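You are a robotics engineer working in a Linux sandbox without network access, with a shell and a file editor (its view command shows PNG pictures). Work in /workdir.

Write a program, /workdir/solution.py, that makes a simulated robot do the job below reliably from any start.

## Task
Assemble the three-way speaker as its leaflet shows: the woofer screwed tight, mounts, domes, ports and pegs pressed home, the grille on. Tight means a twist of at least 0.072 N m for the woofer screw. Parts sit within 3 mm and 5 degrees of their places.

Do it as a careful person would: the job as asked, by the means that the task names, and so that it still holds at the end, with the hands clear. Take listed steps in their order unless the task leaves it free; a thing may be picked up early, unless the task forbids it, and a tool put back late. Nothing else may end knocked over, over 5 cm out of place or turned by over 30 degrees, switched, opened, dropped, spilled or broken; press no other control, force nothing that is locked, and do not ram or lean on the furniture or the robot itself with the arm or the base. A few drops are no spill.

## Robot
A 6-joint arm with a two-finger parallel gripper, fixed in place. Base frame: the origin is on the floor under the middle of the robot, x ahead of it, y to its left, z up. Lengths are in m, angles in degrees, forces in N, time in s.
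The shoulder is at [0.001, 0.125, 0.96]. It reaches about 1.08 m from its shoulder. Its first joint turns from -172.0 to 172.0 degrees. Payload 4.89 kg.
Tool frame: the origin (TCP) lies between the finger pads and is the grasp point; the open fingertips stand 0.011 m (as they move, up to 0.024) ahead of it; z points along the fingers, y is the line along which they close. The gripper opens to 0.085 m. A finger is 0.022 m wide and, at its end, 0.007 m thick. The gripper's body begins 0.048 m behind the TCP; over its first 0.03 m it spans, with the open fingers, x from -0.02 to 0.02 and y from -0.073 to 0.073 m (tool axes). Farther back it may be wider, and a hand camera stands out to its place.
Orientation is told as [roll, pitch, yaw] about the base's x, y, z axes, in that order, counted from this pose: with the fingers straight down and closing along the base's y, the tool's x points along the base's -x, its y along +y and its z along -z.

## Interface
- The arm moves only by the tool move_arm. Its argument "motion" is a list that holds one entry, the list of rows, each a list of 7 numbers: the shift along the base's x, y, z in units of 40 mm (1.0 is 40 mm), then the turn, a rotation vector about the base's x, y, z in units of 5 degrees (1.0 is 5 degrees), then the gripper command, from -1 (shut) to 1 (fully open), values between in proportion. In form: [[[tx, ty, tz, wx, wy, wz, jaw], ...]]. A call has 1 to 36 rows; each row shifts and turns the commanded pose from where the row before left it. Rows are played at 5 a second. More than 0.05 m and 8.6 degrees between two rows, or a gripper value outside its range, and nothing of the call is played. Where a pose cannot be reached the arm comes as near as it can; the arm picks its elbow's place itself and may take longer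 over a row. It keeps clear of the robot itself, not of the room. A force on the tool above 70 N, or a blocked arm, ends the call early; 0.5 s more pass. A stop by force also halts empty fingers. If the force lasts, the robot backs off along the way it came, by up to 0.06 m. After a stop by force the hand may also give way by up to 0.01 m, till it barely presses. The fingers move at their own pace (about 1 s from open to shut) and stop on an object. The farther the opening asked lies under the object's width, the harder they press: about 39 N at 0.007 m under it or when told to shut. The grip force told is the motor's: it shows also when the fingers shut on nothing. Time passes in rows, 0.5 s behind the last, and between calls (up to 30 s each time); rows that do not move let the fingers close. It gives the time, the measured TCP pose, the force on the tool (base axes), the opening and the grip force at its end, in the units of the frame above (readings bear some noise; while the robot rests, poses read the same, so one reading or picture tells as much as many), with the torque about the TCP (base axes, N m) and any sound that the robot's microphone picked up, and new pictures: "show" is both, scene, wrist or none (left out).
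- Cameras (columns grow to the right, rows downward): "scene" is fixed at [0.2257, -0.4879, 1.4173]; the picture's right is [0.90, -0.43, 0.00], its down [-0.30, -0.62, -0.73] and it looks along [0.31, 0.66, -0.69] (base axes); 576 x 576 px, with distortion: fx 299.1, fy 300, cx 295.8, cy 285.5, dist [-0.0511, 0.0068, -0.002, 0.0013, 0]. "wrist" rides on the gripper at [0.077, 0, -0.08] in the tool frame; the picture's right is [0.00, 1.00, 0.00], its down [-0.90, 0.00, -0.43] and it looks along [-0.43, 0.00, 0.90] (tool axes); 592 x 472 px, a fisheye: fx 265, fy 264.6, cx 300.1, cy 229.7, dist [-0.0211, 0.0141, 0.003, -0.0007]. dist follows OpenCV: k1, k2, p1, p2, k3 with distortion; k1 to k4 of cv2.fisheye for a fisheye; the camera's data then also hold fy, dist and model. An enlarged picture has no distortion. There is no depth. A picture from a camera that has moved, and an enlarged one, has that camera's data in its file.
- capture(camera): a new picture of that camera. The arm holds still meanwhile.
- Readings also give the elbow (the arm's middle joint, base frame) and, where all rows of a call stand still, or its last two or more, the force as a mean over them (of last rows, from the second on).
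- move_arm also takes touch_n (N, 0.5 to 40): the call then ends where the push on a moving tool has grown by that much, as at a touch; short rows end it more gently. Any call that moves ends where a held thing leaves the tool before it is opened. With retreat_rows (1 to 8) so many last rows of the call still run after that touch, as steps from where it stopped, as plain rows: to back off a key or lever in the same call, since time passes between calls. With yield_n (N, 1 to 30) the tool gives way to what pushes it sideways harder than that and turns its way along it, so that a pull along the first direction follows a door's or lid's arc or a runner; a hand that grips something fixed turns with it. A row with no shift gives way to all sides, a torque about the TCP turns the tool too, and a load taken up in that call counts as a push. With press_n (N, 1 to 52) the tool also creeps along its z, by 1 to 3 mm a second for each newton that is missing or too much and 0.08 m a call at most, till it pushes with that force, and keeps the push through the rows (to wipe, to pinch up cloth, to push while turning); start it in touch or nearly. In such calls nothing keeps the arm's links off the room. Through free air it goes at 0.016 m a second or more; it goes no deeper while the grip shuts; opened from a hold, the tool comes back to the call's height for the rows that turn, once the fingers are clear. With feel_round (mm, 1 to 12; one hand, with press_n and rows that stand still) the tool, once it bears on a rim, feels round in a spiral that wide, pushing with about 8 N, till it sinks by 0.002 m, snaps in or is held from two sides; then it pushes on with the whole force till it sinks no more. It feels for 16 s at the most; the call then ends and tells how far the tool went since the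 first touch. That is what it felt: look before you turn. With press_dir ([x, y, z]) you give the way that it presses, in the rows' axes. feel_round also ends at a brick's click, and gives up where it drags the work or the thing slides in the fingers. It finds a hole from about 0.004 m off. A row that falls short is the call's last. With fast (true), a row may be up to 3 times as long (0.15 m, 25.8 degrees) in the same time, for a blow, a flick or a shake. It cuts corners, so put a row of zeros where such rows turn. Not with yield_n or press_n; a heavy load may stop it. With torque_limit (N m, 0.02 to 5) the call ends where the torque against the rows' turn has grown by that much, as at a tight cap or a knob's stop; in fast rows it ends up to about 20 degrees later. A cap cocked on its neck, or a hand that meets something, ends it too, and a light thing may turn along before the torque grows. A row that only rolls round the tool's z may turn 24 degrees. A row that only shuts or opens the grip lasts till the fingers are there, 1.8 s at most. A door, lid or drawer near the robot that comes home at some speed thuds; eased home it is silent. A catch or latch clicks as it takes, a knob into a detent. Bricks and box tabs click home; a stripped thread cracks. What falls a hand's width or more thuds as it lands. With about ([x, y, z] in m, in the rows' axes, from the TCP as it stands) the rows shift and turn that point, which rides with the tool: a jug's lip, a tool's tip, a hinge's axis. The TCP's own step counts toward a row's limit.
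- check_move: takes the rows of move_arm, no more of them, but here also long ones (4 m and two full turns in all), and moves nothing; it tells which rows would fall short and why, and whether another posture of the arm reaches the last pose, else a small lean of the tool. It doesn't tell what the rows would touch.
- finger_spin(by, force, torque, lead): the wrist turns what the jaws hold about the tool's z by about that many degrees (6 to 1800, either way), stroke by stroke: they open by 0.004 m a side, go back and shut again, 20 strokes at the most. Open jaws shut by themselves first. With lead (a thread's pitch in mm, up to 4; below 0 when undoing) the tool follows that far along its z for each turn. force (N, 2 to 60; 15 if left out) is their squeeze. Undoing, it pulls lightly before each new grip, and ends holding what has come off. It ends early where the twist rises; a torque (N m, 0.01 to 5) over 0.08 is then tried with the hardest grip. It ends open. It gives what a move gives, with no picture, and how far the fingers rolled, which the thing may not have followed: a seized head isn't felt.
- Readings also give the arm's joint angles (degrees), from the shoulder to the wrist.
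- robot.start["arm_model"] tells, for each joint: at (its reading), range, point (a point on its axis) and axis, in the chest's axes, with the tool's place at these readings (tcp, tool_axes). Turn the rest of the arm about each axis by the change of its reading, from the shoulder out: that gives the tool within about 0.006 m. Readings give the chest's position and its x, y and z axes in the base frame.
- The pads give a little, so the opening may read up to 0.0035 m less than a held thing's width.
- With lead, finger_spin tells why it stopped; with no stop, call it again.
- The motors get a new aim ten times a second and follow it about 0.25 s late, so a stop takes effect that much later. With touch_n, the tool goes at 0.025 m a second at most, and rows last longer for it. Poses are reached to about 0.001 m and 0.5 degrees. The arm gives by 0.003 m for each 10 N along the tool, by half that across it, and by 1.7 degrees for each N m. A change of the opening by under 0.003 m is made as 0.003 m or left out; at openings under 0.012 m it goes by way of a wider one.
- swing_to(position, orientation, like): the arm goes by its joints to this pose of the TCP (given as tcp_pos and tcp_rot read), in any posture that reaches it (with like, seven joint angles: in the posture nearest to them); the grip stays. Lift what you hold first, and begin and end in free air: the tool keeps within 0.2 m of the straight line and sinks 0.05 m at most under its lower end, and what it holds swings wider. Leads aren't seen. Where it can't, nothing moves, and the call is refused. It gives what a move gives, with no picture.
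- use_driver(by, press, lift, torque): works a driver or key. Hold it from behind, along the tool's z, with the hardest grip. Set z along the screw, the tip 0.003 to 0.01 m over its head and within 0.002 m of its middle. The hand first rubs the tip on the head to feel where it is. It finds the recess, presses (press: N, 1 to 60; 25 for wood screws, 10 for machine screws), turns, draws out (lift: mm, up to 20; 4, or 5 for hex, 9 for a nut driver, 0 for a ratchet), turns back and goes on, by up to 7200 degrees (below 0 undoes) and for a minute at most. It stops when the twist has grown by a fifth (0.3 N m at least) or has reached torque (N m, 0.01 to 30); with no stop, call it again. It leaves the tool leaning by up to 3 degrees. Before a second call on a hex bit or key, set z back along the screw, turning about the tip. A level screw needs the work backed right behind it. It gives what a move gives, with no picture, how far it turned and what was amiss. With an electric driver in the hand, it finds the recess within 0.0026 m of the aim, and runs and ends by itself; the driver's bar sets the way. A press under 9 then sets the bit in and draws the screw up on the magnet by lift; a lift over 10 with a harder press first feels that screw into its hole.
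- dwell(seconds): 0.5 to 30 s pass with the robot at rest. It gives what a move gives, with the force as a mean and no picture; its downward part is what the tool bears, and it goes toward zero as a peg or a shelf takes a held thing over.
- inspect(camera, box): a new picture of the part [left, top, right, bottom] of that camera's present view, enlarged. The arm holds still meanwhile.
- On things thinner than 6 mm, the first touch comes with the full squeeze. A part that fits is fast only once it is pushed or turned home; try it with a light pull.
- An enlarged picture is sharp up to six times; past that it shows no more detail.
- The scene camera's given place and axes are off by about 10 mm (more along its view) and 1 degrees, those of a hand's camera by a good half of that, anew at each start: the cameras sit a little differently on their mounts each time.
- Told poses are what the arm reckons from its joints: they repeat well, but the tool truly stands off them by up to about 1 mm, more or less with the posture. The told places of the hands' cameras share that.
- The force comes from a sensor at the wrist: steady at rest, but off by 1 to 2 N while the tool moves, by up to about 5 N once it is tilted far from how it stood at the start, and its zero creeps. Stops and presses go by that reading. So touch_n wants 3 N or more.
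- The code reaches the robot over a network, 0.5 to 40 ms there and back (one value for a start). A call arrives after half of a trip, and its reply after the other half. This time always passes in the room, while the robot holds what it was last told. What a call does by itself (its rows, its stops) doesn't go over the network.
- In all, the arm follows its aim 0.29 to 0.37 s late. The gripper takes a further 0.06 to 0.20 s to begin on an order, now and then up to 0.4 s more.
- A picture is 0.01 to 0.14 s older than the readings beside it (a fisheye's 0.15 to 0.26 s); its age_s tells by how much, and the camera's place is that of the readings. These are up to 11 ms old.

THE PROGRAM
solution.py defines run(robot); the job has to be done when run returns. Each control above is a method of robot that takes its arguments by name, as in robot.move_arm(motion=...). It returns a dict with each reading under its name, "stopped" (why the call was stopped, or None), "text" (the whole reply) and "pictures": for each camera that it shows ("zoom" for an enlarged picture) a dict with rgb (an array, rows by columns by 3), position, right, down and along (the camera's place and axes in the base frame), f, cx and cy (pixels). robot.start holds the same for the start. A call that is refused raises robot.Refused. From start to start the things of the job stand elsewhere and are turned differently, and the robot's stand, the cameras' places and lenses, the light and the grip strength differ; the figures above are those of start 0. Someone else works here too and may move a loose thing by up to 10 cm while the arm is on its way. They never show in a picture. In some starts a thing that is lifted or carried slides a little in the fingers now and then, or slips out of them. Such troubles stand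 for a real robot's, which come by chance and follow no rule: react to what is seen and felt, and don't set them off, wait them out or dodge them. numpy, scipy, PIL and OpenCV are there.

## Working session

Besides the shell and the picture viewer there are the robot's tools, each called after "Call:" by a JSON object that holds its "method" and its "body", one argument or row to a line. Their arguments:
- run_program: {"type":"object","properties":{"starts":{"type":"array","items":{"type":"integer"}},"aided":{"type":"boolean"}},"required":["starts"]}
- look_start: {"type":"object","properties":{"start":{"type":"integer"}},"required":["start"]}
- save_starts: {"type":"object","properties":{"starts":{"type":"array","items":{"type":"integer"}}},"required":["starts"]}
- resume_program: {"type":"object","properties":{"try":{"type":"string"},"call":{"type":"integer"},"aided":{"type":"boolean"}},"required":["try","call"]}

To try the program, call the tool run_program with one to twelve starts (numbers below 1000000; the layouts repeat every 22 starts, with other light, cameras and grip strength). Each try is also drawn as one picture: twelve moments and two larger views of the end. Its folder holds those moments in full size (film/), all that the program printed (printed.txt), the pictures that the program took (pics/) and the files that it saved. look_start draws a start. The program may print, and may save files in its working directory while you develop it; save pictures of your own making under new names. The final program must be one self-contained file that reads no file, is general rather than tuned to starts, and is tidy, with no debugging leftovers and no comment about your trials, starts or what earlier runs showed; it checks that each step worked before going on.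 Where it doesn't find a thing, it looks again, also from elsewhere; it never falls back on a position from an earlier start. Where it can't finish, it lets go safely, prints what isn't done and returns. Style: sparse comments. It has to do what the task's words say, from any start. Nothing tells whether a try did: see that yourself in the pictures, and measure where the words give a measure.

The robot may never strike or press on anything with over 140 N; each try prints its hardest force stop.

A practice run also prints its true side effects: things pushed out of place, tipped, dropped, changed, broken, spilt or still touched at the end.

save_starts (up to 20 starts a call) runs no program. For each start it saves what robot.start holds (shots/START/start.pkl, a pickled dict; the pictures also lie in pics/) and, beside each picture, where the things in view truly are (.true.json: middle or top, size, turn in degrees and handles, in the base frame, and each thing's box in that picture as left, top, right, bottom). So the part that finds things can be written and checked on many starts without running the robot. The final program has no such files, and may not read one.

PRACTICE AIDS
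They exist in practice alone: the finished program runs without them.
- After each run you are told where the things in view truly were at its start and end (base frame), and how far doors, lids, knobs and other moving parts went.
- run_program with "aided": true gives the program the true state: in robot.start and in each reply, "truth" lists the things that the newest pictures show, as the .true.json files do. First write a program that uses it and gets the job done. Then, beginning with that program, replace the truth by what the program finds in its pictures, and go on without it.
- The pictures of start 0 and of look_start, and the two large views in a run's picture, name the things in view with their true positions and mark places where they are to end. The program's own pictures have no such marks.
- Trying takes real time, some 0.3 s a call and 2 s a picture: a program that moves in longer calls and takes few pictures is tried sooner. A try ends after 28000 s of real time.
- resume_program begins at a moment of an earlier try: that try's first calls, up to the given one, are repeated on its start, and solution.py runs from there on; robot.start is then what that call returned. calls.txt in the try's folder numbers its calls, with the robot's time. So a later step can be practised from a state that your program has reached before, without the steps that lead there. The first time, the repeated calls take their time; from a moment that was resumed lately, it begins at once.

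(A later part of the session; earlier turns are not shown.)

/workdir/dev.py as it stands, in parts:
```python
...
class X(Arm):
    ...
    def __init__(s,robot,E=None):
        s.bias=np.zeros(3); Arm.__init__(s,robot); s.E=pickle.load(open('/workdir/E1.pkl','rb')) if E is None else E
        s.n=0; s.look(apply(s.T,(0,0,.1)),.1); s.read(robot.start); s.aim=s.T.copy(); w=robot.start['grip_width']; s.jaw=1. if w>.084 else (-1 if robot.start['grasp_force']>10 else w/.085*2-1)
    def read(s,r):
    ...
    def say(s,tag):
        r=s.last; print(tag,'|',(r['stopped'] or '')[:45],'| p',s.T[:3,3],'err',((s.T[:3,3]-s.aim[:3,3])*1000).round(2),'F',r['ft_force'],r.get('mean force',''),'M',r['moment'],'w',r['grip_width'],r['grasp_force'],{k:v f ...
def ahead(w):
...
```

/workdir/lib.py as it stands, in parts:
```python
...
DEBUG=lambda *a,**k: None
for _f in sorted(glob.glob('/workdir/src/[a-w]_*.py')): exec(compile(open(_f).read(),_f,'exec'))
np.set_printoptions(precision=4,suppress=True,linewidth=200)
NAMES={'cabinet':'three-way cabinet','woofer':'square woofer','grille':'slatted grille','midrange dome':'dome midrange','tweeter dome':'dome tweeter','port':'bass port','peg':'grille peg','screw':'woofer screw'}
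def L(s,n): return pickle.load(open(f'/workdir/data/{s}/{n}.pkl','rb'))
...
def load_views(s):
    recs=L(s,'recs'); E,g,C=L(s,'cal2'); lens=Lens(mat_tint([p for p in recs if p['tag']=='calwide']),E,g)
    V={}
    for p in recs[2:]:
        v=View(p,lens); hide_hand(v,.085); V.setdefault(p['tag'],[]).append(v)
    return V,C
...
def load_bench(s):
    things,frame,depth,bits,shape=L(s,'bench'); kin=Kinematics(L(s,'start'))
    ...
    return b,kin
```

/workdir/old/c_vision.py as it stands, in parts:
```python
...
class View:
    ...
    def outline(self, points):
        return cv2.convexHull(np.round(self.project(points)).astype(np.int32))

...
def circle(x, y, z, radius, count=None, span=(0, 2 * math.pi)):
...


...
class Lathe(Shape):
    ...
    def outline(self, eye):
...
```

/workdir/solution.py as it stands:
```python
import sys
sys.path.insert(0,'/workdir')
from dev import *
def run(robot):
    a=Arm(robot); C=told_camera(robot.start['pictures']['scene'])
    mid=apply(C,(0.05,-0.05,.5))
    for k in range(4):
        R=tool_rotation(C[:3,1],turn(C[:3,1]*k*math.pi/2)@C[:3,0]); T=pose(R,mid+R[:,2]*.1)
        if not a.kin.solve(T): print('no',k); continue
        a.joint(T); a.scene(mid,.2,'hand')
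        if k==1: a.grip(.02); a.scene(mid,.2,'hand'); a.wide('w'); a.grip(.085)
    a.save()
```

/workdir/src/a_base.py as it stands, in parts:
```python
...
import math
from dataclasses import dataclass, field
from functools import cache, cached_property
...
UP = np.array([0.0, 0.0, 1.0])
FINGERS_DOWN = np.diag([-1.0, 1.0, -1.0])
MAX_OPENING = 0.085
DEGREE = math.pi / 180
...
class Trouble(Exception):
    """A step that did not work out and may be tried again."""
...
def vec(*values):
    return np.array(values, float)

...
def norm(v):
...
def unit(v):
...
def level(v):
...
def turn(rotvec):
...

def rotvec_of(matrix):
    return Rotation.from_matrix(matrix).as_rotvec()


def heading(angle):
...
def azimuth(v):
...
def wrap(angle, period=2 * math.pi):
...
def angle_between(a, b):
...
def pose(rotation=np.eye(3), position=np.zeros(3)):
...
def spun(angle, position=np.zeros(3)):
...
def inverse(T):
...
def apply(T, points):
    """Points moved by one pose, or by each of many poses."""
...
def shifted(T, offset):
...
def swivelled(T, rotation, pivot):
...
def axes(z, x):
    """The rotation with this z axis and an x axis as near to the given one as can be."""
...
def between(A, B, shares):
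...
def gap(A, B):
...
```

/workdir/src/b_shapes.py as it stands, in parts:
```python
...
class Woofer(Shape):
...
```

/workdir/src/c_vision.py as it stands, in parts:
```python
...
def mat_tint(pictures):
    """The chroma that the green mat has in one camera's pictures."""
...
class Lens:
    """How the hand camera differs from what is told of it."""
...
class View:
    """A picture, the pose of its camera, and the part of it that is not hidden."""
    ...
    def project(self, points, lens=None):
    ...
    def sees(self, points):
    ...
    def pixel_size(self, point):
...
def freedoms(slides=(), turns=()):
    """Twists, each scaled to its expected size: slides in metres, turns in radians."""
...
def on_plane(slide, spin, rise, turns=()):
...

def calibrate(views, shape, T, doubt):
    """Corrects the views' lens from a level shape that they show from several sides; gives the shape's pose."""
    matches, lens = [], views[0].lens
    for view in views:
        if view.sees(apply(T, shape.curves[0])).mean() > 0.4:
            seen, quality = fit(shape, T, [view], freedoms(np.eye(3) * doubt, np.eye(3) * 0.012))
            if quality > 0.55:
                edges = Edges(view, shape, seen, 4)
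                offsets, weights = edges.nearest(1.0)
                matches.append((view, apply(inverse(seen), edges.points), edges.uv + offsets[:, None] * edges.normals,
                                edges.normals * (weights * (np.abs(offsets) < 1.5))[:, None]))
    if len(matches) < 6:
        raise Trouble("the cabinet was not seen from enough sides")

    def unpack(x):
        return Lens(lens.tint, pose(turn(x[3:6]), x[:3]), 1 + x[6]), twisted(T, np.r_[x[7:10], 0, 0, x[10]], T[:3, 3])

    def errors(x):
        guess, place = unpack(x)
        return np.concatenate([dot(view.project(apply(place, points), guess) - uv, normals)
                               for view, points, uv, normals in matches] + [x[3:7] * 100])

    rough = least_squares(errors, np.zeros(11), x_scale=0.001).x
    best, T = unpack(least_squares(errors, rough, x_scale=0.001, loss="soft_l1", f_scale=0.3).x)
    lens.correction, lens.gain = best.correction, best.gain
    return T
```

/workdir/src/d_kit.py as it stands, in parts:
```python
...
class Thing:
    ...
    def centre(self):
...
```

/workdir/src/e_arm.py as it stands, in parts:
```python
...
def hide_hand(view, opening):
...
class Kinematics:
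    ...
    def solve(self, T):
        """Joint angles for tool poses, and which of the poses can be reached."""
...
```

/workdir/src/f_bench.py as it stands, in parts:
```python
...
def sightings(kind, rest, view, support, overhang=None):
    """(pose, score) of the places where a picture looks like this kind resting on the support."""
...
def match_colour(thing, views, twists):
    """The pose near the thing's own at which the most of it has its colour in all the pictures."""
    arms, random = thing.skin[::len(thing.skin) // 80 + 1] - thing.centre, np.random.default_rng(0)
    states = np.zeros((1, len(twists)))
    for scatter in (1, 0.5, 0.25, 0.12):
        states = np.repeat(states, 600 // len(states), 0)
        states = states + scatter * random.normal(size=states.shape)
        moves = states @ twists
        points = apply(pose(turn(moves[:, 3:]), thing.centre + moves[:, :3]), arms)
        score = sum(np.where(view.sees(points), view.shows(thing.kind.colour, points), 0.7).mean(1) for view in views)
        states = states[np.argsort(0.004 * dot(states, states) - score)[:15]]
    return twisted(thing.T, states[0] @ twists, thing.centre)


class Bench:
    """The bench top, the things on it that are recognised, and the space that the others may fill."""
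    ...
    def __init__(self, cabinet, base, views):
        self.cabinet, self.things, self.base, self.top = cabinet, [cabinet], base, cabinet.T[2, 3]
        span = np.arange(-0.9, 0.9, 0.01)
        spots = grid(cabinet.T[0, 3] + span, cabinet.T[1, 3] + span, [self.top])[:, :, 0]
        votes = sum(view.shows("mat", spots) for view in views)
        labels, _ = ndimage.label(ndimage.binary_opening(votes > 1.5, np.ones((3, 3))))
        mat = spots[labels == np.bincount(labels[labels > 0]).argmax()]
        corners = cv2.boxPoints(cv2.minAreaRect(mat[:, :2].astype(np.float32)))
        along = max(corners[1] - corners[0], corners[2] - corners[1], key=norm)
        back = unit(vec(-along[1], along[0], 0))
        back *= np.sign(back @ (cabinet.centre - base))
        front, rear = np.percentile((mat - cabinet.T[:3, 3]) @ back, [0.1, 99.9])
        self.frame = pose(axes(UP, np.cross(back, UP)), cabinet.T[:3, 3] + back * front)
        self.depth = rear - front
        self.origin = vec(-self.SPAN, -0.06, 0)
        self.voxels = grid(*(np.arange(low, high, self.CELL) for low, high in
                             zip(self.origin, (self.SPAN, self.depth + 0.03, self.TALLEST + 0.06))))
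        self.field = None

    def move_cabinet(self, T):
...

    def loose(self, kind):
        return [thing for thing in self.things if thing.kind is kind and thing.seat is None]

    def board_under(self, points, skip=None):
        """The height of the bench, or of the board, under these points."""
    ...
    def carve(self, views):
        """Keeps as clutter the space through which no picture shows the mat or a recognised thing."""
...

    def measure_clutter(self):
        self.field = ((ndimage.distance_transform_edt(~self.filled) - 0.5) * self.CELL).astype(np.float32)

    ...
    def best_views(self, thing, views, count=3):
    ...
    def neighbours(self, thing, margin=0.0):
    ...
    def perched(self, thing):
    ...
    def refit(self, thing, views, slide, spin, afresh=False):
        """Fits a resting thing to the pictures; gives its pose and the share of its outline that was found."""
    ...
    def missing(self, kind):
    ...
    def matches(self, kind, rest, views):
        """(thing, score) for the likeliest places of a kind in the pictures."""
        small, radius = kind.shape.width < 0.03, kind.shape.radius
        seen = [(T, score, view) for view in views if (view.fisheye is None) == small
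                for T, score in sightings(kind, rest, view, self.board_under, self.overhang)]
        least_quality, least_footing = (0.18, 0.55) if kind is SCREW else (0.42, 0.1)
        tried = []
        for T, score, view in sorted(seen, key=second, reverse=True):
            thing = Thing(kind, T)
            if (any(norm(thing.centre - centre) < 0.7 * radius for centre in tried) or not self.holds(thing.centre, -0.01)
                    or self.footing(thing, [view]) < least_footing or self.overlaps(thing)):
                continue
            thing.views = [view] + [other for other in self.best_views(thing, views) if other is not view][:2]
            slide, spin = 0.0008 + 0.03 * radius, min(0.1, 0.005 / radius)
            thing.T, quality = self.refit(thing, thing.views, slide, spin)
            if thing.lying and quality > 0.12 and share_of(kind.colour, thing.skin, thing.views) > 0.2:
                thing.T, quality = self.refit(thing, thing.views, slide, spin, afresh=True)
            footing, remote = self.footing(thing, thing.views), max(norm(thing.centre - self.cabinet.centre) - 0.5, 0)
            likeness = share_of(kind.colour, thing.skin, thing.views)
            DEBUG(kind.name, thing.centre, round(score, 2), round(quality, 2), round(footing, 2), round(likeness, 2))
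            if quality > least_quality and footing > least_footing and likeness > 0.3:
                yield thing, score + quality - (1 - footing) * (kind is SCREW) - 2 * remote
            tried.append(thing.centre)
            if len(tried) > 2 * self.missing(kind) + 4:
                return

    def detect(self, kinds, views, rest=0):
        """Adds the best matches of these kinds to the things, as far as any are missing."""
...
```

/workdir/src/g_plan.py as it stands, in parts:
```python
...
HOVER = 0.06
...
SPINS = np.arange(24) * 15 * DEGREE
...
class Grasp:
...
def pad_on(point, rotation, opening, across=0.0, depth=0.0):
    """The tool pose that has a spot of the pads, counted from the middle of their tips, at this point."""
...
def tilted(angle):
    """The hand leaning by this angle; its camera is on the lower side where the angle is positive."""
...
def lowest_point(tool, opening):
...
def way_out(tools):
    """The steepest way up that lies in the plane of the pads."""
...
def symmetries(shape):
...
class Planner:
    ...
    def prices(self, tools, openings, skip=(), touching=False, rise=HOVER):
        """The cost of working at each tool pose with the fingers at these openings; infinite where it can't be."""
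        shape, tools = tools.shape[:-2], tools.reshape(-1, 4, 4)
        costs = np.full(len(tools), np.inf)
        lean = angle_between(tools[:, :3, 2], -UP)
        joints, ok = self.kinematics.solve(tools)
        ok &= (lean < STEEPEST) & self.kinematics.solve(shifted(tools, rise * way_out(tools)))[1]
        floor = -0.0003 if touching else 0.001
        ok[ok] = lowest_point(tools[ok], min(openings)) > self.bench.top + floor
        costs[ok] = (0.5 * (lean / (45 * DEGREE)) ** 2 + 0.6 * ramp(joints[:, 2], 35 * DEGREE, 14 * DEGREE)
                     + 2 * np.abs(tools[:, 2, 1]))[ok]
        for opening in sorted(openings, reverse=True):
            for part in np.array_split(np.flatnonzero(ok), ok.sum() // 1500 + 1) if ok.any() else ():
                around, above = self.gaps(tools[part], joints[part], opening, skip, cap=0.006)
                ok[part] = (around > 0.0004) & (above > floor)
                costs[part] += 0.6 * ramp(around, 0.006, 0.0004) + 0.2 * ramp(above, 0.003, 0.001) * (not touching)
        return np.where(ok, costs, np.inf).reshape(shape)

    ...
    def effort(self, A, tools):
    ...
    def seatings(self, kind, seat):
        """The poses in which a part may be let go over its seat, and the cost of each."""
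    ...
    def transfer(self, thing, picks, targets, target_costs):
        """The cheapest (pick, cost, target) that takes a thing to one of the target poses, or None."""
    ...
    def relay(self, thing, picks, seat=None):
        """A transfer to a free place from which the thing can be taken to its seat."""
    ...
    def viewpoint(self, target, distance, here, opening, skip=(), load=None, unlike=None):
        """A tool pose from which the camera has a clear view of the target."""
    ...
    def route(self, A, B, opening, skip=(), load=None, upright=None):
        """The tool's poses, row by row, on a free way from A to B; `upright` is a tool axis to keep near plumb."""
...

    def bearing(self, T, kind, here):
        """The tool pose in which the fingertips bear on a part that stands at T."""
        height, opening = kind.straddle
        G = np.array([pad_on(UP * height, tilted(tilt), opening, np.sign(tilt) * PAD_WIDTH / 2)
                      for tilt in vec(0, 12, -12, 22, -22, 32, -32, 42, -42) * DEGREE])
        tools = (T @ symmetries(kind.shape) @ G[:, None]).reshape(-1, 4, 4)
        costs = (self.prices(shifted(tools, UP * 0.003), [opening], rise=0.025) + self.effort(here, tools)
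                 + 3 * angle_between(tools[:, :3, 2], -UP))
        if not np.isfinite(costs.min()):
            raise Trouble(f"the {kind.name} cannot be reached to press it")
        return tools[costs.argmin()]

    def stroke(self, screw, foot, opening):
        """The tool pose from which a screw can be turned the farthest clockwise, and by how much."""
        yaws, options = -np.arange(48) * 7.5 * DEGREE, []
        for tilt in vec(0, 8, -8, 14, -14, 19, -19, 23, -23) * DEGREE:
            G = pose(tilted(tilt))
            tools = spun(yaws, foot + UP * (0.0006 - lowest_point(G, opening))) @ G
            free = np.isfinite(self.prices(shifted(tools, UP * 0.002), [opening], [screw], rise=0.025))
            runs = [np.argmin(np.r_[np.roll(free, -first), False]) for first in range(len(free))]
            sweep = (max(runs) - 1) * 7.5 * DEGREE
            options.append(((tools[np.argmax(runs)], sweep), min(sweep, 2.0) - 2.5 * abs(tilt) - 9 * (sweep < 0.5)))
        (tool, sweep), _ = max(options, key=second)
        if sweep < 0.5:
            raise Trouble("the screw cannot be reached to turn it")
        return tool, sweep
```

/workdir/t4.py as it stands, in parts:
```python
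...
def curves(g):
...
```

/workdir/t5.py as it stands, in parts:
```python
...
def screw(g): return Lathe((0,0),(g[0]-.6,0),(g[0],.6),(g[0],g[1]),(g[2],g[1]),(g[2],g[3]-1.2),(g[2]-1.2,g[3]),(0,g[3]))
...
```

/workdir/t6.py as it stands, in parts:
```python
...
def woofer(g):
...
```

```bash
cd /workdir; cat > src/h_drive.py <<'E'


# ---------------------------------------------------------------- driving the arm

def straight(A, B, step=0.045):
    shift, angle = gap(A, B)
    count = max(math.ceil(max(shift / step, angle / (8 * DEGREE))), 1)
    return list(between(A, B, np.arange(1, count + 1) / count))


class Arm:
    def __init__(self, robot):
        self.robot, self.kinematics = robot, Kinematics(robot.start)
        self.lens, self.opening = Lens(mat_tint([robot.start["pictures"]["wrist"]])), MAX_OPENING
        self.biases = [np.zeros(3)]
        self.read(robot.start)
        self.fisheye = self.view(robot.start["pictures"]["wrist"])

    def read(self, reply):
        self.reply, self.width = reply, round(float(np.clip(reply["grip_width"], 0, MAX_OPENING)), 4)
        rotation = Rotation.from_euler("xyz", reply["tcp_rot"], degrees=True).as_matrix() @ FINGERS_DOWN
        self.T = pose(rotation, reply["tcp_pos"] + np.median(self.biases[-25:], 0))

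    def view(self, picture):
        view = View(picture, self.lens)
        hide_hand(view, self.width)
        self.T = view.told @ inverse(CAMERA_MOUNT)
        self.biases.append(self.T[:3, 3] - self.reply["tcp_pos"])
        DEBUG.keep(picture, self)
        return view

    def wide(self):
        return self.view(self.robot.capture(camera="wrist")["pictures"]["wrist"])

    def zoom(self, point, radius):
        self.fisheye.told = self.T @ CAMERA_MOUNT
        rim = self.fisheye.project(point + radius * heading(np.arange(4) * math.pi / 2) @ self.fisheye.told[:3, :3].T)
        size = vec(*self.fisheye.clear.shape[::-1]) - 1
        low = np.clip(rim.min(0), 0, size - 40)
        box = np.r_[low, np.clip(rim.max(0), low + 40, size)]
        return self.view(self.robot.inspect(camera="wrist", box=box.round().astype(int).tolist())["pictures"]["zoom"])

    def move(self, poses, origin=None, openings=None, **guards):
        """Plays a row for each pose, from the measured pose unless told otherwise; gives the reason for a stop."""
        chain = np.array([self.T if origin is None else origin, *poses])
        turns = rotvec_of(chain[1:, :3, :3] @ np.swapaxes(chain[:-1, :3, :3], 1, 2))
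        jaws = 2 * np.array(openings or [self.opening] * len(poses)) / MAX_OPENING - 1
        rows = np.column_stack([np.diff(chain[:, :3, 3], axis=0) / 0.04, turns / (5 * DEGREE), jaws.clip(-1, 1)])
        for first in range(0, len(rows), 36):
            self.read(self.robot.move_arm(motion=[rows[first:first + 36].round(5).tolist()], **guards))
            DEBUG.move(self, chain, guards)
            if self.reply["stopped"]:
                break
        return self.reply["stopped"]

    def glide(self, poses):
        """Moves through free air and comes to rest."""
        stop = self.move([*poses, poses[-1]])
        if stop or gap(self.T, poses[-1])[0] > 0.006:
            raise Trouble(stop or "the arm fell short")

    def shift(self, offset):
        self.glide(straight(self.T, shifted(self.T, offset)))

    def lower(self, B, force, way=UP, gently=0.006):
        """Lines up with B and comes down to it along `way`; gives the distance left where it meets something."""
        height = max((self.T[:3, 3] - B[:3, 3]) @ way, 0.001)
        above, near = (shifted(B, way * rise) for rise in (height, min(height, gently)))
        poses = straight(self.T, above) + straight(above, near, 0.02) + straight(near, B, 0.0015)
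        stop = self.move([*poses, B], touch_n=force)
        return max((self.T[:3, 3] - B[:3, 3]) @ way, 1e-6) if stop else 0.0

    def push(self, force):
        """Presses straight down; tells whether something snapped home."""
        self.move([self.T] * 7, press_n=force, press_dir=[0, 0, -1])
        return "snap" in str(self.reply.get("heard"))

    def grip(self, opening):
        if abs(opening - self.opening) > 0.001:
            self.opening = opening
            self.move([self.T])
E
cat > src/i_job.py <<'E'


# ---------------------------------------------------------------- looking over the bench

class Survey:
    """The first look round, from above everything that can stand on the bench."""
    HEADROOM = 0.285
    # The camera's place (outward, leftward, above the cabinet) and the side of the hand that it is turned to.
    STATIONS = [(-0.06, 0, 0.34, -40), (-0.08, -0.17, 0.32, -100), (-0.1, 0, 0.42, 180), (-0.22, 0, 0.32, 180),
                (-0.08, 0.17, 0.32, 100), (-0.06, 0, 0.34, 40)]

    def __init__(self, arm):
        self.arm, self.base = arm, arm.kinematics.base
        self.ceiling, self.wides, self.zooms = max(arm.T[2, 3], 1.05), [], []

    def visit(self, target, offset, side):
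        arm, inward = self.arm, unit(level(self.base - target))
        for back in np.arange(0, 0.4, 0.02):
            eye = target + offset + back * inward
            tool = pose(axes(target - eye, heading(side - math.pi / 2)), eye) @ inverse(CAMERA_MOUNT)
            start, tool = (shifted(T, UP * max(self.ceiling - lowest_point(T, MAX_OPENING), 0)) for T in (arm.T, tool))
            path = arm.kinematics.path([arm.T, start, tool]) if arm.kinematics.solve(tool)[1] else None
            if path is not None:
                arm.glide(path)
                return True
        return False

    def record(self, target, offset, side):
        if self.visit(target, offset, side):
            self.wides.append(self.arm.wide())
            self.zooms.append(self.arm.zoom(target, 0.175))

    def find_cabinet(self):
        T, ahead = find_cabinet([self.arm.fisheye]), azimuth(self.arm.T[:3, 3] - self.base)
        for bearing in ahead + vec(0, 30, -30, 60, -60, 90, -90, 15, -15) * DEGREE:
            way = heading(bearing)
            if T is None and self.visit(self.base + 0.8 * way - 0.2 * UP, 0.5 * UP - 0.28 * way, bearing + math.pi):
                view = self.arm.wide()
                self.arm.lens.tint = mat_tint([{"rgb": view.rgb}])
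                T = find_cabinet([view])
        if T is None:
            raise Trouble("the cabinet was not found")
        return T

    def run(self):
        T = self.find_cabinet()
        self.ceiling = T[2, 3] + self.HEADROOM
        top = apply(T, UP * CABINET.shape.height)
        ahead = azimuth(top - self.base)
        for out, left, up, side in self.STATIONS:
            self.record(top, turn(UP * ahead) @ vec(out, left, up), ahead + side * DEGREE)
        self.arm.lens.tint = mat_tint([{"rgb": view.rgb} for view in self.wides])
        T = calibrate(self.zooms + self.wides, CABINET.shape, T, 0.012)
        bench = Bench(Thing(CABINET, T), self.base, self.wides)
        for tile in bench.tiles():
            way, far = unit(level(tile - self.base)), norm(level(tile - self.base)) > 0.8
            self.record(tile, UP * 0.43 if far else UP * 0.41 - 0.06 * way, azimuth(way) + (35 if far else 180) * DEGREE)
        views = self.zooms + self.wides
        bench = Bench(Thing(CABINET, calibrate(views, CABINET.shape, T, 0.003)), self.base, self.wides)
        bench.detect([GRILLE, *BLOCKS], views)
        bench.detect(PARTS, views)
        bench.carve(views)
        return bench, views


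# ---------------------------------------------------------------- the job

class Job:
    ATTEMPTS = 6

    def __init__(self, robot):
        self.arm = Arm(robot)
        self.bench = self.planner = None
        self.held = self.grasp = self.G = None
        self.last_seen = []

    # Getting about and looking

    def cargo(self):
        """The things to leave out of clearance checks, and the points of what is held in the tool's frame."""
        if not self.held:
            return (), None
        skin = self.held.kind.shape.skin
        return [self.held], apply(inverse(self.G), skin[::len(skin) // 300 + 1])

    def travel(self, B, opening=None):
        arm = self.arm
        opening = arm.opening if opening is None else opening
        arm.grip(min(opening, arm.opening))
        upright = self.G[2, :3] if self.held and self.held.kind.shape.symmetry else None
        arm.glide(self.planner.route(arm.T, B, round(arm.width, 3), *self.cargo(), upright))
        arm.grip(opening)

    def face(self, target, distance, opening=None, unlike=None):
        """Brings the camera to where it has a clear view of the target."""
        width = round(self.arm.width, 3) if opening is None else opening
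        self.travel(self.planner.viewpoint(target, distance, self.arm.T, width, *self.cargo(), unlike), opening)

    def survey(self):
        self.bench, views = Survey(self.arm).run()
        self.planner = Planner(self.arm.kinematics, self.bench)
        DEBUG("survey", [(t.kind.name, t.centre) for t in self.bench.things], self.arm.lens.correction[:3, 3])
        self.gauge_height(views)

    def gauge_height(self, views):
        """Touches the cabinet's top, and brings the camera into agreement with the fingertips."""
        arm, bench, opening = self.arm, self.bench, 0.02
        spots = apply(bench.cabinet.T, [(0.015, y, CABINET.shape.height) for y in (0.056, -0.056)])
        tool = self.planner.bearing(spun(SPINS, spots[:, None]).reshape(-1, 4, 4), opening, arm.T)
        self.travel(shifted(tool, UP * 0.05), opening)
        views = [*views, arm.wide(), arm.zoom(bench.cabinet.centre + UP * 0.038, 0.13)]
        left = arm.lower(shifted(tool, -UP * 0.005), 4, gently=0.01)
        height = lowest_point(arm.T, opening) - CABINET.shape.height
        arm.shift(UP * 0.05)
        if left and abs(height - bench.top) < 0.005:
            T = calibrate(views, CABINET.shape, bench.cabinet.T, 0.003, height)
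            DEBUG("height", height - bench.top, arm.lens.correction[:3, 3], rotvec_of(arm.lens.correction[:3, :3]), arm.lens.gain)
            for thing in bench.things:
                thing.T, thing.views = shifted(thing.T, UP * (height - bench.top)), []
            bench.cabinet.T, bench.top = T, height

    def search(self, kind):
        """Looks for a part where it was last seen, then over the whole bench."""
        bench = self.bench
        for target in self.last_seen[::-1] + sorted(bench.tiles(), key=lambda tile: norm(tile - bench.cabinet.centre)):
            target = level(target) + UP * (bench.board_under(target[None])[0] + 0.01)
            for distance in (0.3, 0.4):
                try:
                    self.face(target, distance + 0.1 * (kind is GRILLE), MAX_OPENING)
                    break
                except Trouble:
                    continue
            views = [self.arm.zoom(target, 0.15), self.arm.wide()]
            for rest in range(len(kind.rests)):
                bench.detect([kind], views, rest)
                if bench.loose(kind):
                    bench.unclutter(bench.loose(kind))
                    return
        bench.refuted.clear()
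        raise Trouble(f"no loose {kind.name} was found")

    def forget(self, thing):
        self.bench.things.remove(thing)
        self.last_seen = [*self.last_seen[-1:], thing.centre]

    def examine(self, thing, earlier=()):
        """Corrects the pose of a loose thing from where the camera is."""
        radius = thing.kind.shape.radius
        views = [self.arm.wide() if thing.kind is GRILLE else self.arm.zoom(thing.centre, 1.5 * radius + 0.012), *earlier]
        T, quality = self.bench.refit(thing, views, 0.002, min(0.08, 0.004 / radius), afresh=True)
        DEBUG.fit("examine", thing, T, quality, views)
        if quality < (0.3 if thing.kind is SCREW else 0.42):
            self.bench.refuted.append((thing.kind, thing.centre))
            self.forget(thing)
            raise Trouble(f"the {thing.kind.name} is not where it was")
        thing.T = T

    def register(self, views, anchor=None):
        """Corrects the cabinet's pose from close pictures of it, or of a part that is seated in it."""
        bench, anchor = self.bench, anchor or self.bench.cabinet
        covers = [thing for thing in bench.things if thing is not anchor and (thing.seat is not None or thing is self.held)]
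        for slide in (0.001, 0.004):
            T, quality = fit(anchor.kind.shape, anchor.T, views, on_plane(slide, 5 * slide, 0.0007), covers)
            DEBUG.fit("register", anchor, T, quality, views)
            if quality > 0.45:
                bench.move_cabinet(T @ inverse(anchor.T) @ bench.cabinet.T)
                return
        self.refind_cabinet()
        raise Trouble("the cabinet was not where it had been")

    def refind_cabinet(self):
        bench = self.bench
        self.arm.shift(UP * 0.04)
        self.face(bench.cabinet.centre + UP * 0.04, 0.34)
        view, before, fits = self.arm.wide(), bench.cabinet.T, []
        seen = sorted(sightings(CABINET, 0, view, lambda spots: np.full(spots.shape[:-1], bench.top)), key=second)
        for T in [before] + [T @ spun(half_turn) for T, _ in seen[-3:] for half_turn in (0, math.pi)]:
            bench.move_cabinet(T)
            covers = [thing for thing in bench.things if thing.seat is not None or thing is self.held]
            fits.append(fit(CABINET.shape, T, [view], on_plane(0.008, 0.05, 0.001), covers))
        T, quality = max(fits, key=second)
        bench.move_cabinet(T if quality > 0.5 else before)

    def regauge(self, views):
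        """Finds how the held thing sits in the fingers."""
        thing, tool = self.held, self.arm.T
        shape, closing = thing.kind.shape, tool[:3, 1]
        thing.T = tool @ inverse(self.G)
        ray, grip = unit(thing.centre - views[0].eye), apply(thing.T, UP * thing.kind.grips[0][0])
        across = unit(np.cross(closing, ray))
        for slide, swing in ((0.001, 0.04), (0.004, 0.22)):
            depth = slide * (0.15 if shape.width < 0.02 else 1)
            twists = freedoms([across * slide, ray * depth, closing * 0.0004], [closing * swing, across * 0.02, ray * 0.02])
            T, quality = fit(shape, thing.T, views, twists, self.bench.neighbours(thing), grip)
            DEBUG.fit("regauge", thing, T, quality, views)
            if quality > (0.3 if thing.kind is SCREW else 0.45):
                thing.T, self.G = T, inverse(T) @ tool
                return
        self.park()
        raise Trouble(f"the {thing.kind.name} was not made out in the fingers")

    def study(self, kind, seat):
        """Close pictures of a seat, which correct the poses of the cabinet and of what is held."""
        mouth = apply(self.bench.cabinet.T, seat + UP * kind.travel)
        views = [self.arm.wide() if kind is GRILLE else self.arm.zoom(mouth + UP * 0.01, 0.1)]
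        if kind.shape.width < 0.02:
            views.insert(0, self.arm.zoom(mouth + UP * (0.008 + kind.shape.height / 3), 0.025 + kind.shape.height / 2))
        if self.held:
            self.regauge(views)
        self.register(views, self.bench.seated(WOOFER)[0] if kind is SCREW else None)
        return views

    def sight(self, thing):
        """Looks at a part in its hole; gives how far it stands above its seat, or None if it is not there."""
        kind, bench = thing.kind, self.bench
        views = self.study(kind, thing.seat)
        twists = on_plane(0.0006, 0.01, 0.003, np.eye(3)[:2] * min(0.03, 0.001 / kind.shape.radius))
        T, quality = fit(kind.shape, thing.T, views, twists, bench.neighbours(thing))
        offset = apply(inverse(bench.cabinet.T), T[:3, 3]) - thing.seat
        DEBUG.fit("sight", thing, T, quality, views, offset * 1000)
        if quality < (0.3 if kind is SCREW else 0.42) or norm(offset[:2]) > 0.0025 or offset[2] > kind.travel - 0.001:
            return None
        thing.T = T
        return offset[2]

    def confirm(self, thing):
        rise = self.sight(thing)
        if rise is None:
            self.face(thing.centre + UP * thing.kind.shape.height / 2, 0.12 + thing.kind.shape.radius, unlike=self.eye)
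            rise = self.sight(thing)
        if rise is None:
            self.forget(thing)
            raise Trouble(f"the {thing.kind.name} is not in its place")
        return rise

    @property
    def eye(self):
        return (self.arm.T @ CAMERA_MOUNT)[:3, 3]

    # Taking and putting down

    def pick(self, thing, make_plan):
        """Takes a thing with the grasp of the plan that `make_plan` gives for it; gives that plan."""
        arm, earlier = self.arm, []
        if self.bench.perched(thing):
            self.face(thing.centre, 0.2, unlike=thing.centre + UP)
            earlier = [arm.zoom(thing.centre, 0.05)]
            self.examine(thing)
        for _ in range(3):
            plan = make_plan(thing)
            (grasp, _, thing.T), before = plan[0], plan[0][2]
            self.travel(shifted(before @ grasp.G, HOVER * way_out(before @ grasp.G)), grasp.opening)
            self.examine(thing, earlier)
            shift, angle = gap(before, thing.T)
            if shift < 0.004 and angle < 0.12:
                break
        else:
            raise Trouble(f"the {thing.kind.name} does not lie still")
        tool = thing.T @ grasp.G
        way, air = way_out(tool), lowest_point(tool, grasp.opening) - self.bench.top
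        to_bench = thing.kind is SCREW and air < 0.001
        left = arm.lower(shifted(tool, -UP * 0.0015 * to_bench), 4, way)
        if left > 0.0035:
            arm.shift(way * 0.03)
            raise Trouble(f"the fingers met something over the {thing.kind.name}")
        miss = tool[:3, :3].T @ (arm.T[:3, 3] - tool[:3, 3] if not (to_bench and left) else
                                 level(arm.T[:3, 3] - tool[:3, 3]) - UP * air)
        arm.grip(0.0)
        DEBUG("grip", thing.kind.name, "width", arm.width, "miss", miss * 1000, "left", left * 1000, "air", air * 1000)
        if abs(arm.width - grasp.width) > 0.0036:
            arm.grip(grasp.opening)
            arm.shift(way * HOVER)
            raise Trouble(f"the {thing.kind.name} was not gripped")
        self.held, self.grasp, self.G = thing, grasp, grasp.G @ pose(position=miss * (1, 0, 1))
        arm.shift(way * HOVER)
        return plan

    def release(self, rise):
        arm, thing = self.arm, self.held
        thing.T, self.held = arm.T @ inverse(self.G), None
        arm.grip(self.grasp.opening)
        arm.shift(way_out(arm.T) * rise)

    def put_down(self, T):
        thing, tool = self.held, T @ self.G
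        self.travel(shifted(tool, way_out(tool) * 0.03))
        self.arm.lower(shifted(tool, -UP * 0.002), 4, way_out(tool))
        self.release(0.05)
        thing.T = T

    def park(self):
        thing = self.held
        plan = self.planner.relay(thing, [(Grasp(self.G, self.grasp.width, self.grasp.opening, 0), 0, thing.T)])
        plan = plan or self.planner.relay(thing, [(self.grasp, 0, thing.T)])
        if not plan:
            raise Trouble(f"there is no place to put the {thing.kind.name} down")
        self.put_down(plan[2])

    def fetch(self, kind, seat):
        """Takes a part so that it can be put into its seat, by way of a better place where need be."""
        bench, planner, direct = self.bench, self.planner, False

        def make_plan(thing):
            nonlocal direct
            picks = planner.picks(thing, self.arm.T)
            plan = planner.transfer(thing, picks, *planner.seatings(kind, seat))
            direct = plan is not None
            plan = plan or planner.relay(thing, picks, seat)
            if not plan:
                raise Trouble(f"the {kind.name} cannot be taken where it is")
            DEBUG("plan", kind.name, "direct", direct, DEBUG.plan(plan))
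            return plan

        for _ in range(2):
            if not bench.loose(kind):
                self.search(kind)
            plan = self.pick(self.choose(kind, seat), make_plan)
            if direct:
                return
            self.put_down(plan[2])
        raise Trouble(f"the {kind.name} cannot be brought to its place")

    def choose(self, kind, seat):
        """The loose part that is easiest to bring to this seat; those that may roll go first."""
        def rank(thing):
            picks = self.planner.picks(thing, self.arm.T)
            plan = self.planner.transfer(thing, picks, *self.planner.seatings(kind, seat))
            return (plan[1] if plan else 20 if picks else 40) - 200 * (thing.centre[2] - self.bench.top)

        loose = self.bench.loose(kind)
        return min(loose, key=rank) if len(loose) > 1 else loose[0]

    # Fitting

    def insert(self, seat):
        """Puts the held part into its hole and lets go."""
        arm, bench, thing = self.arm, self.bench, self.held
        kind = thing.kind
        plan = self.planner.transfer(thing, [(self.grasp, 0, thing.T)], *self.planner.seatings(kind, seat))
        if not plan:
            self.park()
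            raise Trouble(f"the {kind.name} has to be taken anew")
        goal = inverse(bench.cabinet.T) @ plan[2]
        mouth = seat[2] + kind.travel - goal[2, 3]
        if kind is SCREW:
            holes = apply(inverse(bench.cabinet.T) @ bench.seated(WOOFER)[0].T, Woofer.HOLES)
            goal = shifted(goal, 0.6 * level(min(holes - seat, key=norm)))

        def tool(rise):
            return shifted(bench.cabinet.T @ goal, UP * rise) @ self.G

        self.travel(tool(mouth + 0.018))
        for attempt in range(5):
            self.study(kind, seat)
            shift, angle = gap(self.G, self.grasp.G)
            if angle > 0.15 or shift > 0.006:
                self.grasp = Grasp(self.G, self.grasp.width, self.grasp.opening, 0)
                raise Trouble(f"the {kind.name} slid in the fingers")
            if attempt == 0:
                arm.glide(straight(arm.T, tool(mouth + 0.004)))
                self.study(kind, seat)
            if kind is WOOFER and arm.lower(tool(0.002), 6) == 0:
                self.study(kind, seat)
                arm.shift(UP * 0.002)
            left = arm.lower(tool(-0.001 * (kind.release == (0.0,))), 6, gently=mouth + 0.002 if mouth < 0.012 else 0.006)
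            DEBUG("insert", kind.name, "left", left * 1000, "of", mouth * 1000, "off", (arm.T - tool(0))[:3, 3] * 1000, arm.reply["ft_force"])
            if mouth - left > (0.0055 if kind is SCREW else 0.003):
                self.release(0.025 + kind.shape.height / 3)
                thing.seat = seat
                return thing
            self.learn_from_rim(kind, seat)
            arm.shift(UP * (mouth - left + 0.004))
        self.park()
        raise Trouble(f"the {kind.name} does not go into its hole")

    def learn_from_rim(self, kind, seat):
        """A small part that stands on the rim of its hole has its tip at the rim's height."""
        ray = unit(self.held.centre - self.study(kind, seat)[0].eye)
        error = self.held.T[2, 3] - apply(self.bench.cabinet.T, seat + UP * kind.travel)[2]
        DEBUG("rim", error * 1000, (apply(inverse(self.bench.cabinet.T), self.held.T[:3, 3]) - seat) * 1000)
        if kind.shape.width < 0.02 and abs(error) < 0.002:
            self.G = inverse(shifted(self.held.T, -ray * (error + 0.0003) / min(ray[2], -0.4))) @ self.arm.T

    def press(self, thing):
        arm, bench, kind = self.arm, self.bench, thing.kind
        height, opening = kind.straddle
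        frames = bench.cabinet.T @ pose(position=thing.seat + UP * height) @ symmetries(kind.shape)
        rise = max(apply(inverse(bench.cabinet.T), thing.T[:3, 3])[2] - thing.seat[2], 0)
        goal = inverse(bench.cabinet.T) @ self.planner.bearing(frames, opening, arm.T, [thing])
        hover = rise + kind.shape.height - height + 0.012
        for force in (36, 48):
            self.travel(shifted(bench.cabinet.T @ goal, UP * hover), opening)
            self.study(kind, thing.seat)
            arm.lower(shifted(bench.cabinet.T @ goal, UP * rise), 6, gently=0.003)
            snapped = arm.push(force if kind is not GRILLE else 15)
            DEBUG("press", kind.name, "snap", snapped, "off", (arm.T - bench.cabinet.T @ goal)[:3, 3] * 1000, arm.width, arm.reply["ft_force"])
            arm.move(straight(arm.T, shifted(arm.T, UP * (hover + 0.015))))
            thing.T = shifted(thing.T, -UP * rise)
            rise = 0.0 if snapped else self.confirm(thing)
            if rise < 0.0007:
                return
        raise Trouble(f"the {kind.name} does not go home")

    def tighten(self, screw):
        arm, bench, opening = self.arm, self.bench, 0.016

        def foot():
            return apply(bench.cabinet.T, screw.seat + UP * SCREW.travel)

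        start, sweep = self.planner.stroke(screw, foot(), opening)
        start = shifted(start, -foot())
        self.travel(shifted(start, foot() + UP * 0.025), opening)
        DEBUG("tighten: rise", self.confirm(screw) * 1000, "sweep", sweep / DEGREE, "lean", angle_between(start[:3, 2], -UP) / DEGREE)
        self.travel(shifted(start, foot() + UP * 0.025), opening)
        start = shifted(start, foot())
        if arm.lower(start, 4) > 0.002:
            arm.shift(UP * 0.025)
            raise Trouble("the fingers met something over the screw")
        start = arm.T
        angle = total = 0.0

        def stroke(end, step, limit):
            """Takes a new grip and turns; tells whether the twist grew to the limit."""
            nonlocal angle, total
            back = np.linspace(angle, 0, math.ceil(angle / (23 * DEGREE)) + 1)
            forth = np.linspace(0, end, math.ceil(end / step) + 1)
            poses = swivelled(start, turn(np.multiply.outer(-np.r_[back, 0, forth], UP)), start[:3, 3])
            arm.opening = 0.0
            stop = arm.move(poses, poses[0], [opening] * (len(back) + 1) + [0.0] * len(forth), torque_limit=limit, fast=True)
            turned = -azimuth((arm.T[:3, :3] @ start[:3, :3].T)[:, 0])
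            angle = end if not stop else (turned + 0.1) % (2 * math.pi) - 0.1
            angle, total = max(angle, 0.0), total + angle
            DEBUG("stroke", round(angle / DEGREE), stop and stop[:60], arm.width, arm.reply["moment"], arm.reply["ft_force"], arm.reply.get("heard"))
            return "torque" in str(stop)

        tight = False
        while not tight and total < 8 * 2 * math.pi:
            tight = stroke(sweep, 23 * DEGREE, 0.075) and stroke(min(sweep, 40 * DEGREE), 4 * DEGREE, 0.082)
            if abs(arm.width - SCREW.shape.width) > 0.003:
                break
        arm.grip(opening)
        arm.shift(UP * 0.025)
        screw.T = bench.cabinet.T @ pose(position=screw.seat + UP * 0.001)
        if self.confirm(screw) > 0.001 or not tight:
            raise Trouble("the screw is not tight")

    def align_woofer(self, woofer):
        """Makes sure that the screws can pass through the woofer's frame into their holes."""
        holes = apply(inverse(self.bench.cabinet.T) @ woofer.T, Woofer.HOLES)[:, :2]
        worst = max(norm(holes - vec(*hole) / 1000).min() for hole in SCREW_HOLES)
        DEBUG("woofer holes", worst * 1000)
        if worst > 0.0009:
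            woofer.seat = None
            raise Trouble("the woofer's holes are not over the cabinet's")

    # The steps

    def recover(self):
        arm = self.arm
        if self.held and abs(arm.width - self.grasp.width) > 0.004:
            self.held.T = arm.T @ inverse(self.G)
            self.forget(self.held)
            self.held = None
            arm.grip(self.grasp.opening)

    def persist(self, step, *arguments):
        for attempt in range(self.ATTEMPTS):
            try:
                return step(*arguments)
            except Trouble as trouble:
                print(f"{trouble}; trying again" if attempt + 1 < self.ATTEMPTS else trouble)
                self.recover()
        raise Trouble("giving up")

    def place(self, kind, seat):
        """Sees to it that a part stands in this seat's hole; gives that part."""
        thing = next((thing for thing in self.bench.seated(kind) if thing.seat is seat), None)
        if not thing:
            if not self.held:
                self.fetch(kind, seat)
            thing = self.insert(seat)
            thing.T = self.bench.cabinet.T @ pose(position=seat + UP * (0.0045 if kind is SCREW else 0.002)) @ pose(
                axes(UP, self.bench.cabinet.T[:3, :3].T @ thing.T[:3, 0]))
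            self.confirm(thing)
            if kind is WOOFER:
                self.align_woofer(thing)
        return thing

    def steps(self):
        """(what it achieves, action, kind, seat) in the leaflet's order."""
        def screw_down(kind, seat):
            self.tighten(self.place(kind, seat))

        def press_home(kind, seat):
            self.press(self.place(kind, seat))

        stages = [("seated", self.place, WOOFER), ("set in", self.place, SCREW), ("tight", screw_down, SCREW)]
        stages += [("home", press_home, kind) for kind in (*MOUNTS, *DOMES, PORT, PEG, GRILLE)]
        seats = {kind: list(np.array(kind.seats) / 1000) for kind in PARTS}
        return [(f"{kind.name}{f' {k + 1}' if kind.count > 1 else ''} {state}", action, kind, seat)
                for state, action, kind in stages for k, seat in enumerate(seats[kind])]

    def withdraw(self):
        if self.held:
            self.park()
        if self.planner:
            self.face(self.bench.cabinet.centre, 0.4)


def run(robot):
    job = Job(robot)
    steps = job.steps()
    DEBUG.begin(job)
    try:
        job.persist(job.survey)
        while steps:
            DEBUG("=====", steps[0][0])
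            job.persist(*steps[0][1:])
            steps.pop(0)
            DEBUG.checkpoint(job, steps)
        print("The speaker is assembled.")
    except (Trouble, robot.Refused):
        print("Not done:", ", ".join(step[0] for step in steps))
    with suppress(Trouble, robot.Refused):
        job.withdraw()
E
python3 - <<'E'
p='/workdir/src/a_base.py'; s=open(p).read()
s=s.replace("from dataclasses","from contextlib import suppress\nfrom dataclasses"); open(p,'w').write(s)
p='/workdir/src/f_bench.py'; s=open(p).read()
s=s.replace('''    def loose(self, kind):''','''    def tiles(self):
        """The middles of patches that together cover the bench round the cabinet, in an order to visit them."""
        spots = self.spots(0.01)
        spots = spots[(norm(spots - self.cabinet.centre) < 0.6) & (norm(level(spots - self.base)) < 1.08)]
        tiles, _ = kmeans2(spots, len(spots) // 500 + 1, 30, minit="++", seed=1)
        bearings = wrap(azimuth(tiles - self.base) - azimuth(self.cabinet.centre - self.base))
        return list(tiles[np.argsort(np.where(norm(level(tiles - self.base)) > 0.8, bearings, 9 - bearings))])

    def seated(self, kind):
        return [thing for thing in self.things if thing.kind is kind and thing.seat is not None]

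    def loose(self, kind):''')
s=s.replace('''        self.field = None
''','''        self.filled = self.field = None
        self.refuted = []
''')
s=s.replace('''    def measure_clutter(self):''','''    def unclutter(self, things):
        """Drops the small heaps of clutter that have turned out to be these things."""
        labels, count = ndimage.label(self.filled)
        spots = apply(self.frame, self.voxels[self.filled])
        away = np.min([norm(level(spots - thing.centre)) - thing.kind.shape.radius for thing in things], 0)
        self.filled &= np.isin(labels, labels[self.filled][away > 0.03])
        self.measure_clutter()

    def measure_clutter(self):''').replace("labels, count = ndimage","labels, _ = ndimage")
s=s.replace('''        tried = []
        for T, score, view in sorted(seen''','''        tried, budget = [centre for other, centre in self.refuted if other is kind], 2 * self.missing(kind) + 5
        for T, score, view in sorted(seen''').replace('''            if len(tried) > 2 * self.missing(kind) + 4:
                return''','''            budget -= 1
            if not budget:
                return''')
s=s.replace("            DEBUG(kind.name, thing.centre","            DEBUG.detail(kind.name, thing.centre")
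open(p,'w').write(s)
p='/workdir/src/c_vision.py'; s=open(p).read()
s=s.replace("def calibrate(views, shape, T, doubt):","def calibrate(views, shape, T, doubt, height=None):")
s=s.replace('''                               for view, points, uv, normals in matches] + [x[3:7] * 100])''','''                               for view, points, uv, normals in matches]
                              + [x[3:7] * 100, [] if height is None else np.full(400, (place[2, 3] - height) * 1000)])''')
s=s.replace("if view.sees(apply(T, shape.curves[0])).mean() > 0.4:","if view.sees(apply(T, shape.curves[0])).mean() > 0.35:")
open(p,'w').write(s)
p='/workdir/src/g_plan.py'; s=open(p).read()
a=s.index("    def bearing(self"); b=s.index("    def stroke(self")
s=s[:a]+'''    def bearing(self, frames, opening, here, skip=()):
        """The tool pose in which the fingertips bear on the origin of one of these level frames."""
        G = np.array([pad_on(np.zeros(3), tilted(tilt), opening, np.sign(tilt) * PAD_WIDTH / 2)
                      for tilt in vec(0, 12, -12, 22, -22, 32, -32, 42, -42) * DEGREE])
        tools = (frames @ G[:, None]).reshape(-1, 4, 4)
        costs = (self.prices(shifted(tools, UP * 0.003), [opening], skip, rise=0.035) + self.effort(here, tools)
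                 + 3 * angle_between(tools[:, :3, 2], -UP))
        if not np.isfinite(costs.min()):
            raise Trouble("the fingertips cannot be brought to bear")
        return tools[costs.argmin()]

'''+s[b:]
open(p,'w').write(s)
E
cat > dbg.py <<'E'
import pickle,time,math
import numpy as np, cv2
np.set_printoptions(precision=2,suppress=True,linewidth=200)
class Debug:
    "Development log; the build leaves every line that calls it out of the final program."
    def __init__(s): s.g=None; s.job=None; s.n=0; s.t0=time.time(); s.log=None; s.calls=0; s.quiet=True; s.pics=[]
    def __call__(s,*a):
        if s.quiet: return
        t=s.job.arm.reply['time'] if s.job else 0
        s.log.write(f'{t:6.1f} {time.time()-s.t0:5.0f} '+' '.join(f'{x:.4g}' if isinstance(x,float) else str(x) for x in a)+'\n'); s.log.flush()
    def detail(s,*a): s('   cand',*[(np.round(x*1000) if isinstance(x,np.ndarray) else float(x) if not isinstance(x,str) else x) for x in a])
    def begin(s,job):
        s.job=job; s.quiet=False; s.log=open('log.txt','w'); s.g=job.survey.__globals__
    def keep(s,picture,arm): pass
    def move(s,arm,chain,guards):
        if s.quiet: return
        r=arm.reply
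        if r['stopped'] or r.get('heard') or any('reach' in k for k in r): s('   move',guards,'|',r['stopped'],'|',r.get('heard'),[k for k in r if 'reach' in k],'F',r['ft_force'],'err',(arm.T-chain[-1])[:3,3]*1000)
    def fit(s,what,thing,T,q,views,*more):
        if s.quiet: return
        g=s.g; s.n+=1; sh=thing.kind.shape
        s(f'   #{s.n}',what,thing.kind.name,'q',round(float(q),2),'d',(g['apply'](T,sh.middle)-thing.centre)*1000,'rot',np.degrees(g['rotvec_of'](T[:3,:3]@thing.T[:3,:3].T)),*more)
        ims=[]
        for v in views:
            im=v.rgb[...,::-1].copy(); im[v.clear==0]//=2
            P,_=sh.outline(g['apply'](g['inverse'](T),v.eye))
            for u in v.project(g['apply'](T,P)): cv2.circle(im,(int(u[0]*8),int(u[1]*8)),8,(255,0,255),-1,cv2.LINE_AA,3)
            ims.append(cv2.resize(im,None,fx=592/im.shape[0],fy=592/im.shape[0]))
        im=np.hstack(ims); cv2.putText(im,f'{s.n} {what} {thing.kind.name} {q:.2f}',(4,22),0,.7,(0,0,255),2); cv2.imwrite(f'f{s.n:03d}.jpg',im)
        pickle.dump(dict(what=what,kind=thing.kind.name,T0=thing.T,T=T,q=q,tool=s.job.arm.T,width=s.job.arm.width,lens=(views[0].lens.tint,views[0].lens.correction,views[0].lens.gain),
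            things=[(t.kind.name,t.T,t.seat is not None) for t in s.job.bench.things if t is not thing],
            views=[(cv2.imencode('.png',v.rgb)[1],v.told,v.focal,v.centre,v.fisheye,np.packbits(v.clear)) for v in views]),open(f'f{s.n:03d}.pkl','wb')) if what!='register' or q<.6 else None
    def plan(s,plan):
        g=s.g; (grasp,c,start),total,end=plan; lean=lambda T:round(math.degrees(g['angle_between']((T@grasp.G)[:3,2],-g['UP'])))
        R=grasp.G[:3,:3]; spot=R.T@(np.array([0,0,0.])-grasp.G[:3,3])
        return f"cost {c:.2f}/{total:.2f} grasp {grasp.cost:.2f} w {grasp.width*1000:.0f}/{grasp.opening*1000:.0f} lean {lean(start)}>{lean(end)} r {np.hypot(start[0,3]-.06,start[1,3]):.2f}>{np.hypot(end[0,3]-.06,end[1,3]):.2f} z {end[2,3]*1000:.1f}"
    def checkpoint(s,job,steps):
        b=job.bench
        pickle.dump(dict(things=[(t.kind.name,t.T,t.seat) for t in b.things],frame=b.frame,depth=b.depth,top=b.top,bits=np.packbits(b.filled),shape=b.filled.shape,
            lens=(job.arm.lens.tint,job.arm.lens.correction,job.arm.lens.gain),biases=job.arm.biases,opening=job.arm.opening,left=len(steps),time=job.arm.reply['time']),open(f'state{len(steps):02d}.pkl','wb'))
        s('checkpoint',len(steps))
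DEBUG=Debug()
E
cat > build.py <<'E'
import glob,sys,re
text=''.join(open(f).read() for f in sorted(glob.glob('/workdir/src/[a-w]_*.py')))
if 'final' in sys.argv:
    text=''.join(l for l in text.splitlines(True) if not l.lstrip().startswith('DEBUG'))
    assert 'DEBUG' not in text
else:
    text=text.replace("\nUP = ","\nimport sys; sys.path.insert(0,'/workdir'); from dbg import DEBUG\nUP = ",1)
    for a in sys.argv[1:]: text+=open(a).read()
open('/workdir/solution.py','w').write(text); compile(text,'solution.py','exec')
E
sed -i 's/^DEBUG=lambda.*/from dbg import DEBUG/' lib.py; cat o1 o2
```

```text
0 depth 0.69 missing [] [] [10.6 38.6  4.1]
1 depth 0.69 missing [] [] [ 9.8 43.3  4.8]
2 depth 0.69 missing [] [('tweeter dome', 3.5), ('screw', 524.5)] [13.8 37.   5.4]
3 depth 0.7 missing [] [('woofer', 3.5)] [10.9 37.5  4.8]
4 depth 0.69 missing [] [] [10.9 42.1  4.8]
5 depth 0.69 missing [] [('screw', 372.7)] [13.7 35.8  4.9]
6 depth 0.69 missing [] [] [11.2 43.6  4.7]
7 depth 0.69 missing [] [('port', 3.6)] [12.  34.6  5. ]
8 depth 0.69 missing [] [] [12.1 35.4  4.6]
9 depth 0.7 missing [] [('midrange dome', 4.0), ('tweeter dome', 4.1), ('screw', 413.5)] [11.3 43.3  4.8]
10 depth 0.69 missing [] [] [10.6 42.3  4.7]
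11 depth 0.69 missing [] [] [10.6 42.2  5.3]
12 depth 0.69 missing [] [] [11.  47.9  5.3]
13 depth 0.69 missing [] [('tweeter dome', 4.1), ('midrange dome', 4.0), ('screw', 338.6)] [10.4 41.5  5.3]
14 depth 0.69 missing [] [('screw', 290.9)] [13.2 36.9  5.3]
15 depth 0.69 missing [] [('tweeter dome', 3.9)] [13.5 45.7  5.1]
16 depth 0.69 missing [] [] [10.9 38.9  5.2]
17 depth 0.7 missing [] [('screw', 430.1)] [13.2 36.6  4.7]
18 depth 0.69 missing [] [] [10.9 30.7  4.5]
19 depth 0.7 missing [] [('tweeter dome', 4.0), ('midrange dome', 4.3)] [12.7 45.8  5. ]
20 depth 0.69 missing [] [] [12.1 41.7  5.3]
21 depth 0.69 missing [] [] [11.4 35.5  4.6]
```

```bash
cd /workdir; cat > t31.py <<'E'
from lib import *
ims=[]
for s in map(int,sys.argv[1:]):
    V,C=load_views(s); b,kin=load_bench(s); views=sum(V.values(),[]); tr=[vec(*x['centre']) for x in L(s,'truth') if x['name']=='woofer screw']
    print(s,len(tr))
    for t in b.loose(SCREW):
        if min(norm(t.centre-c) for c in tr)>.005:
            for v in b.best_views(t,views,2):
                u=v.project(t.centre); sc=130/(.05/v.pixel_size(t.centre))
                im=cv2.warpAffine(v.rgb[...,::-1],np.array([[sc,0,130-u[0]*sc],[0,sc,130-u[1]*sc]]),(260,260),flags=cv2.INTER_CUBIC)
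                P,_=t.kind.shape.outline(apply(inverse(t.T),v.eye))
                for q in (v.project(apply(t.T,P))-u)*sc+130: cv2.circle(im,(int(q[0]*8),int(q[1]*8)),4,(255,0,255),-1,cv2.LINE_AA,3)
                cv2.putText(im,f'{s}',(2,14),0,.5,(0,0,255),1); ims.append(im)
tile(ims,6,out='/workdir/v/b.png')
E
python3 t31.py 2 5 9 13 14 17
```

```text
2 4
5 4
9 4
13 4
14 4
17 4
```

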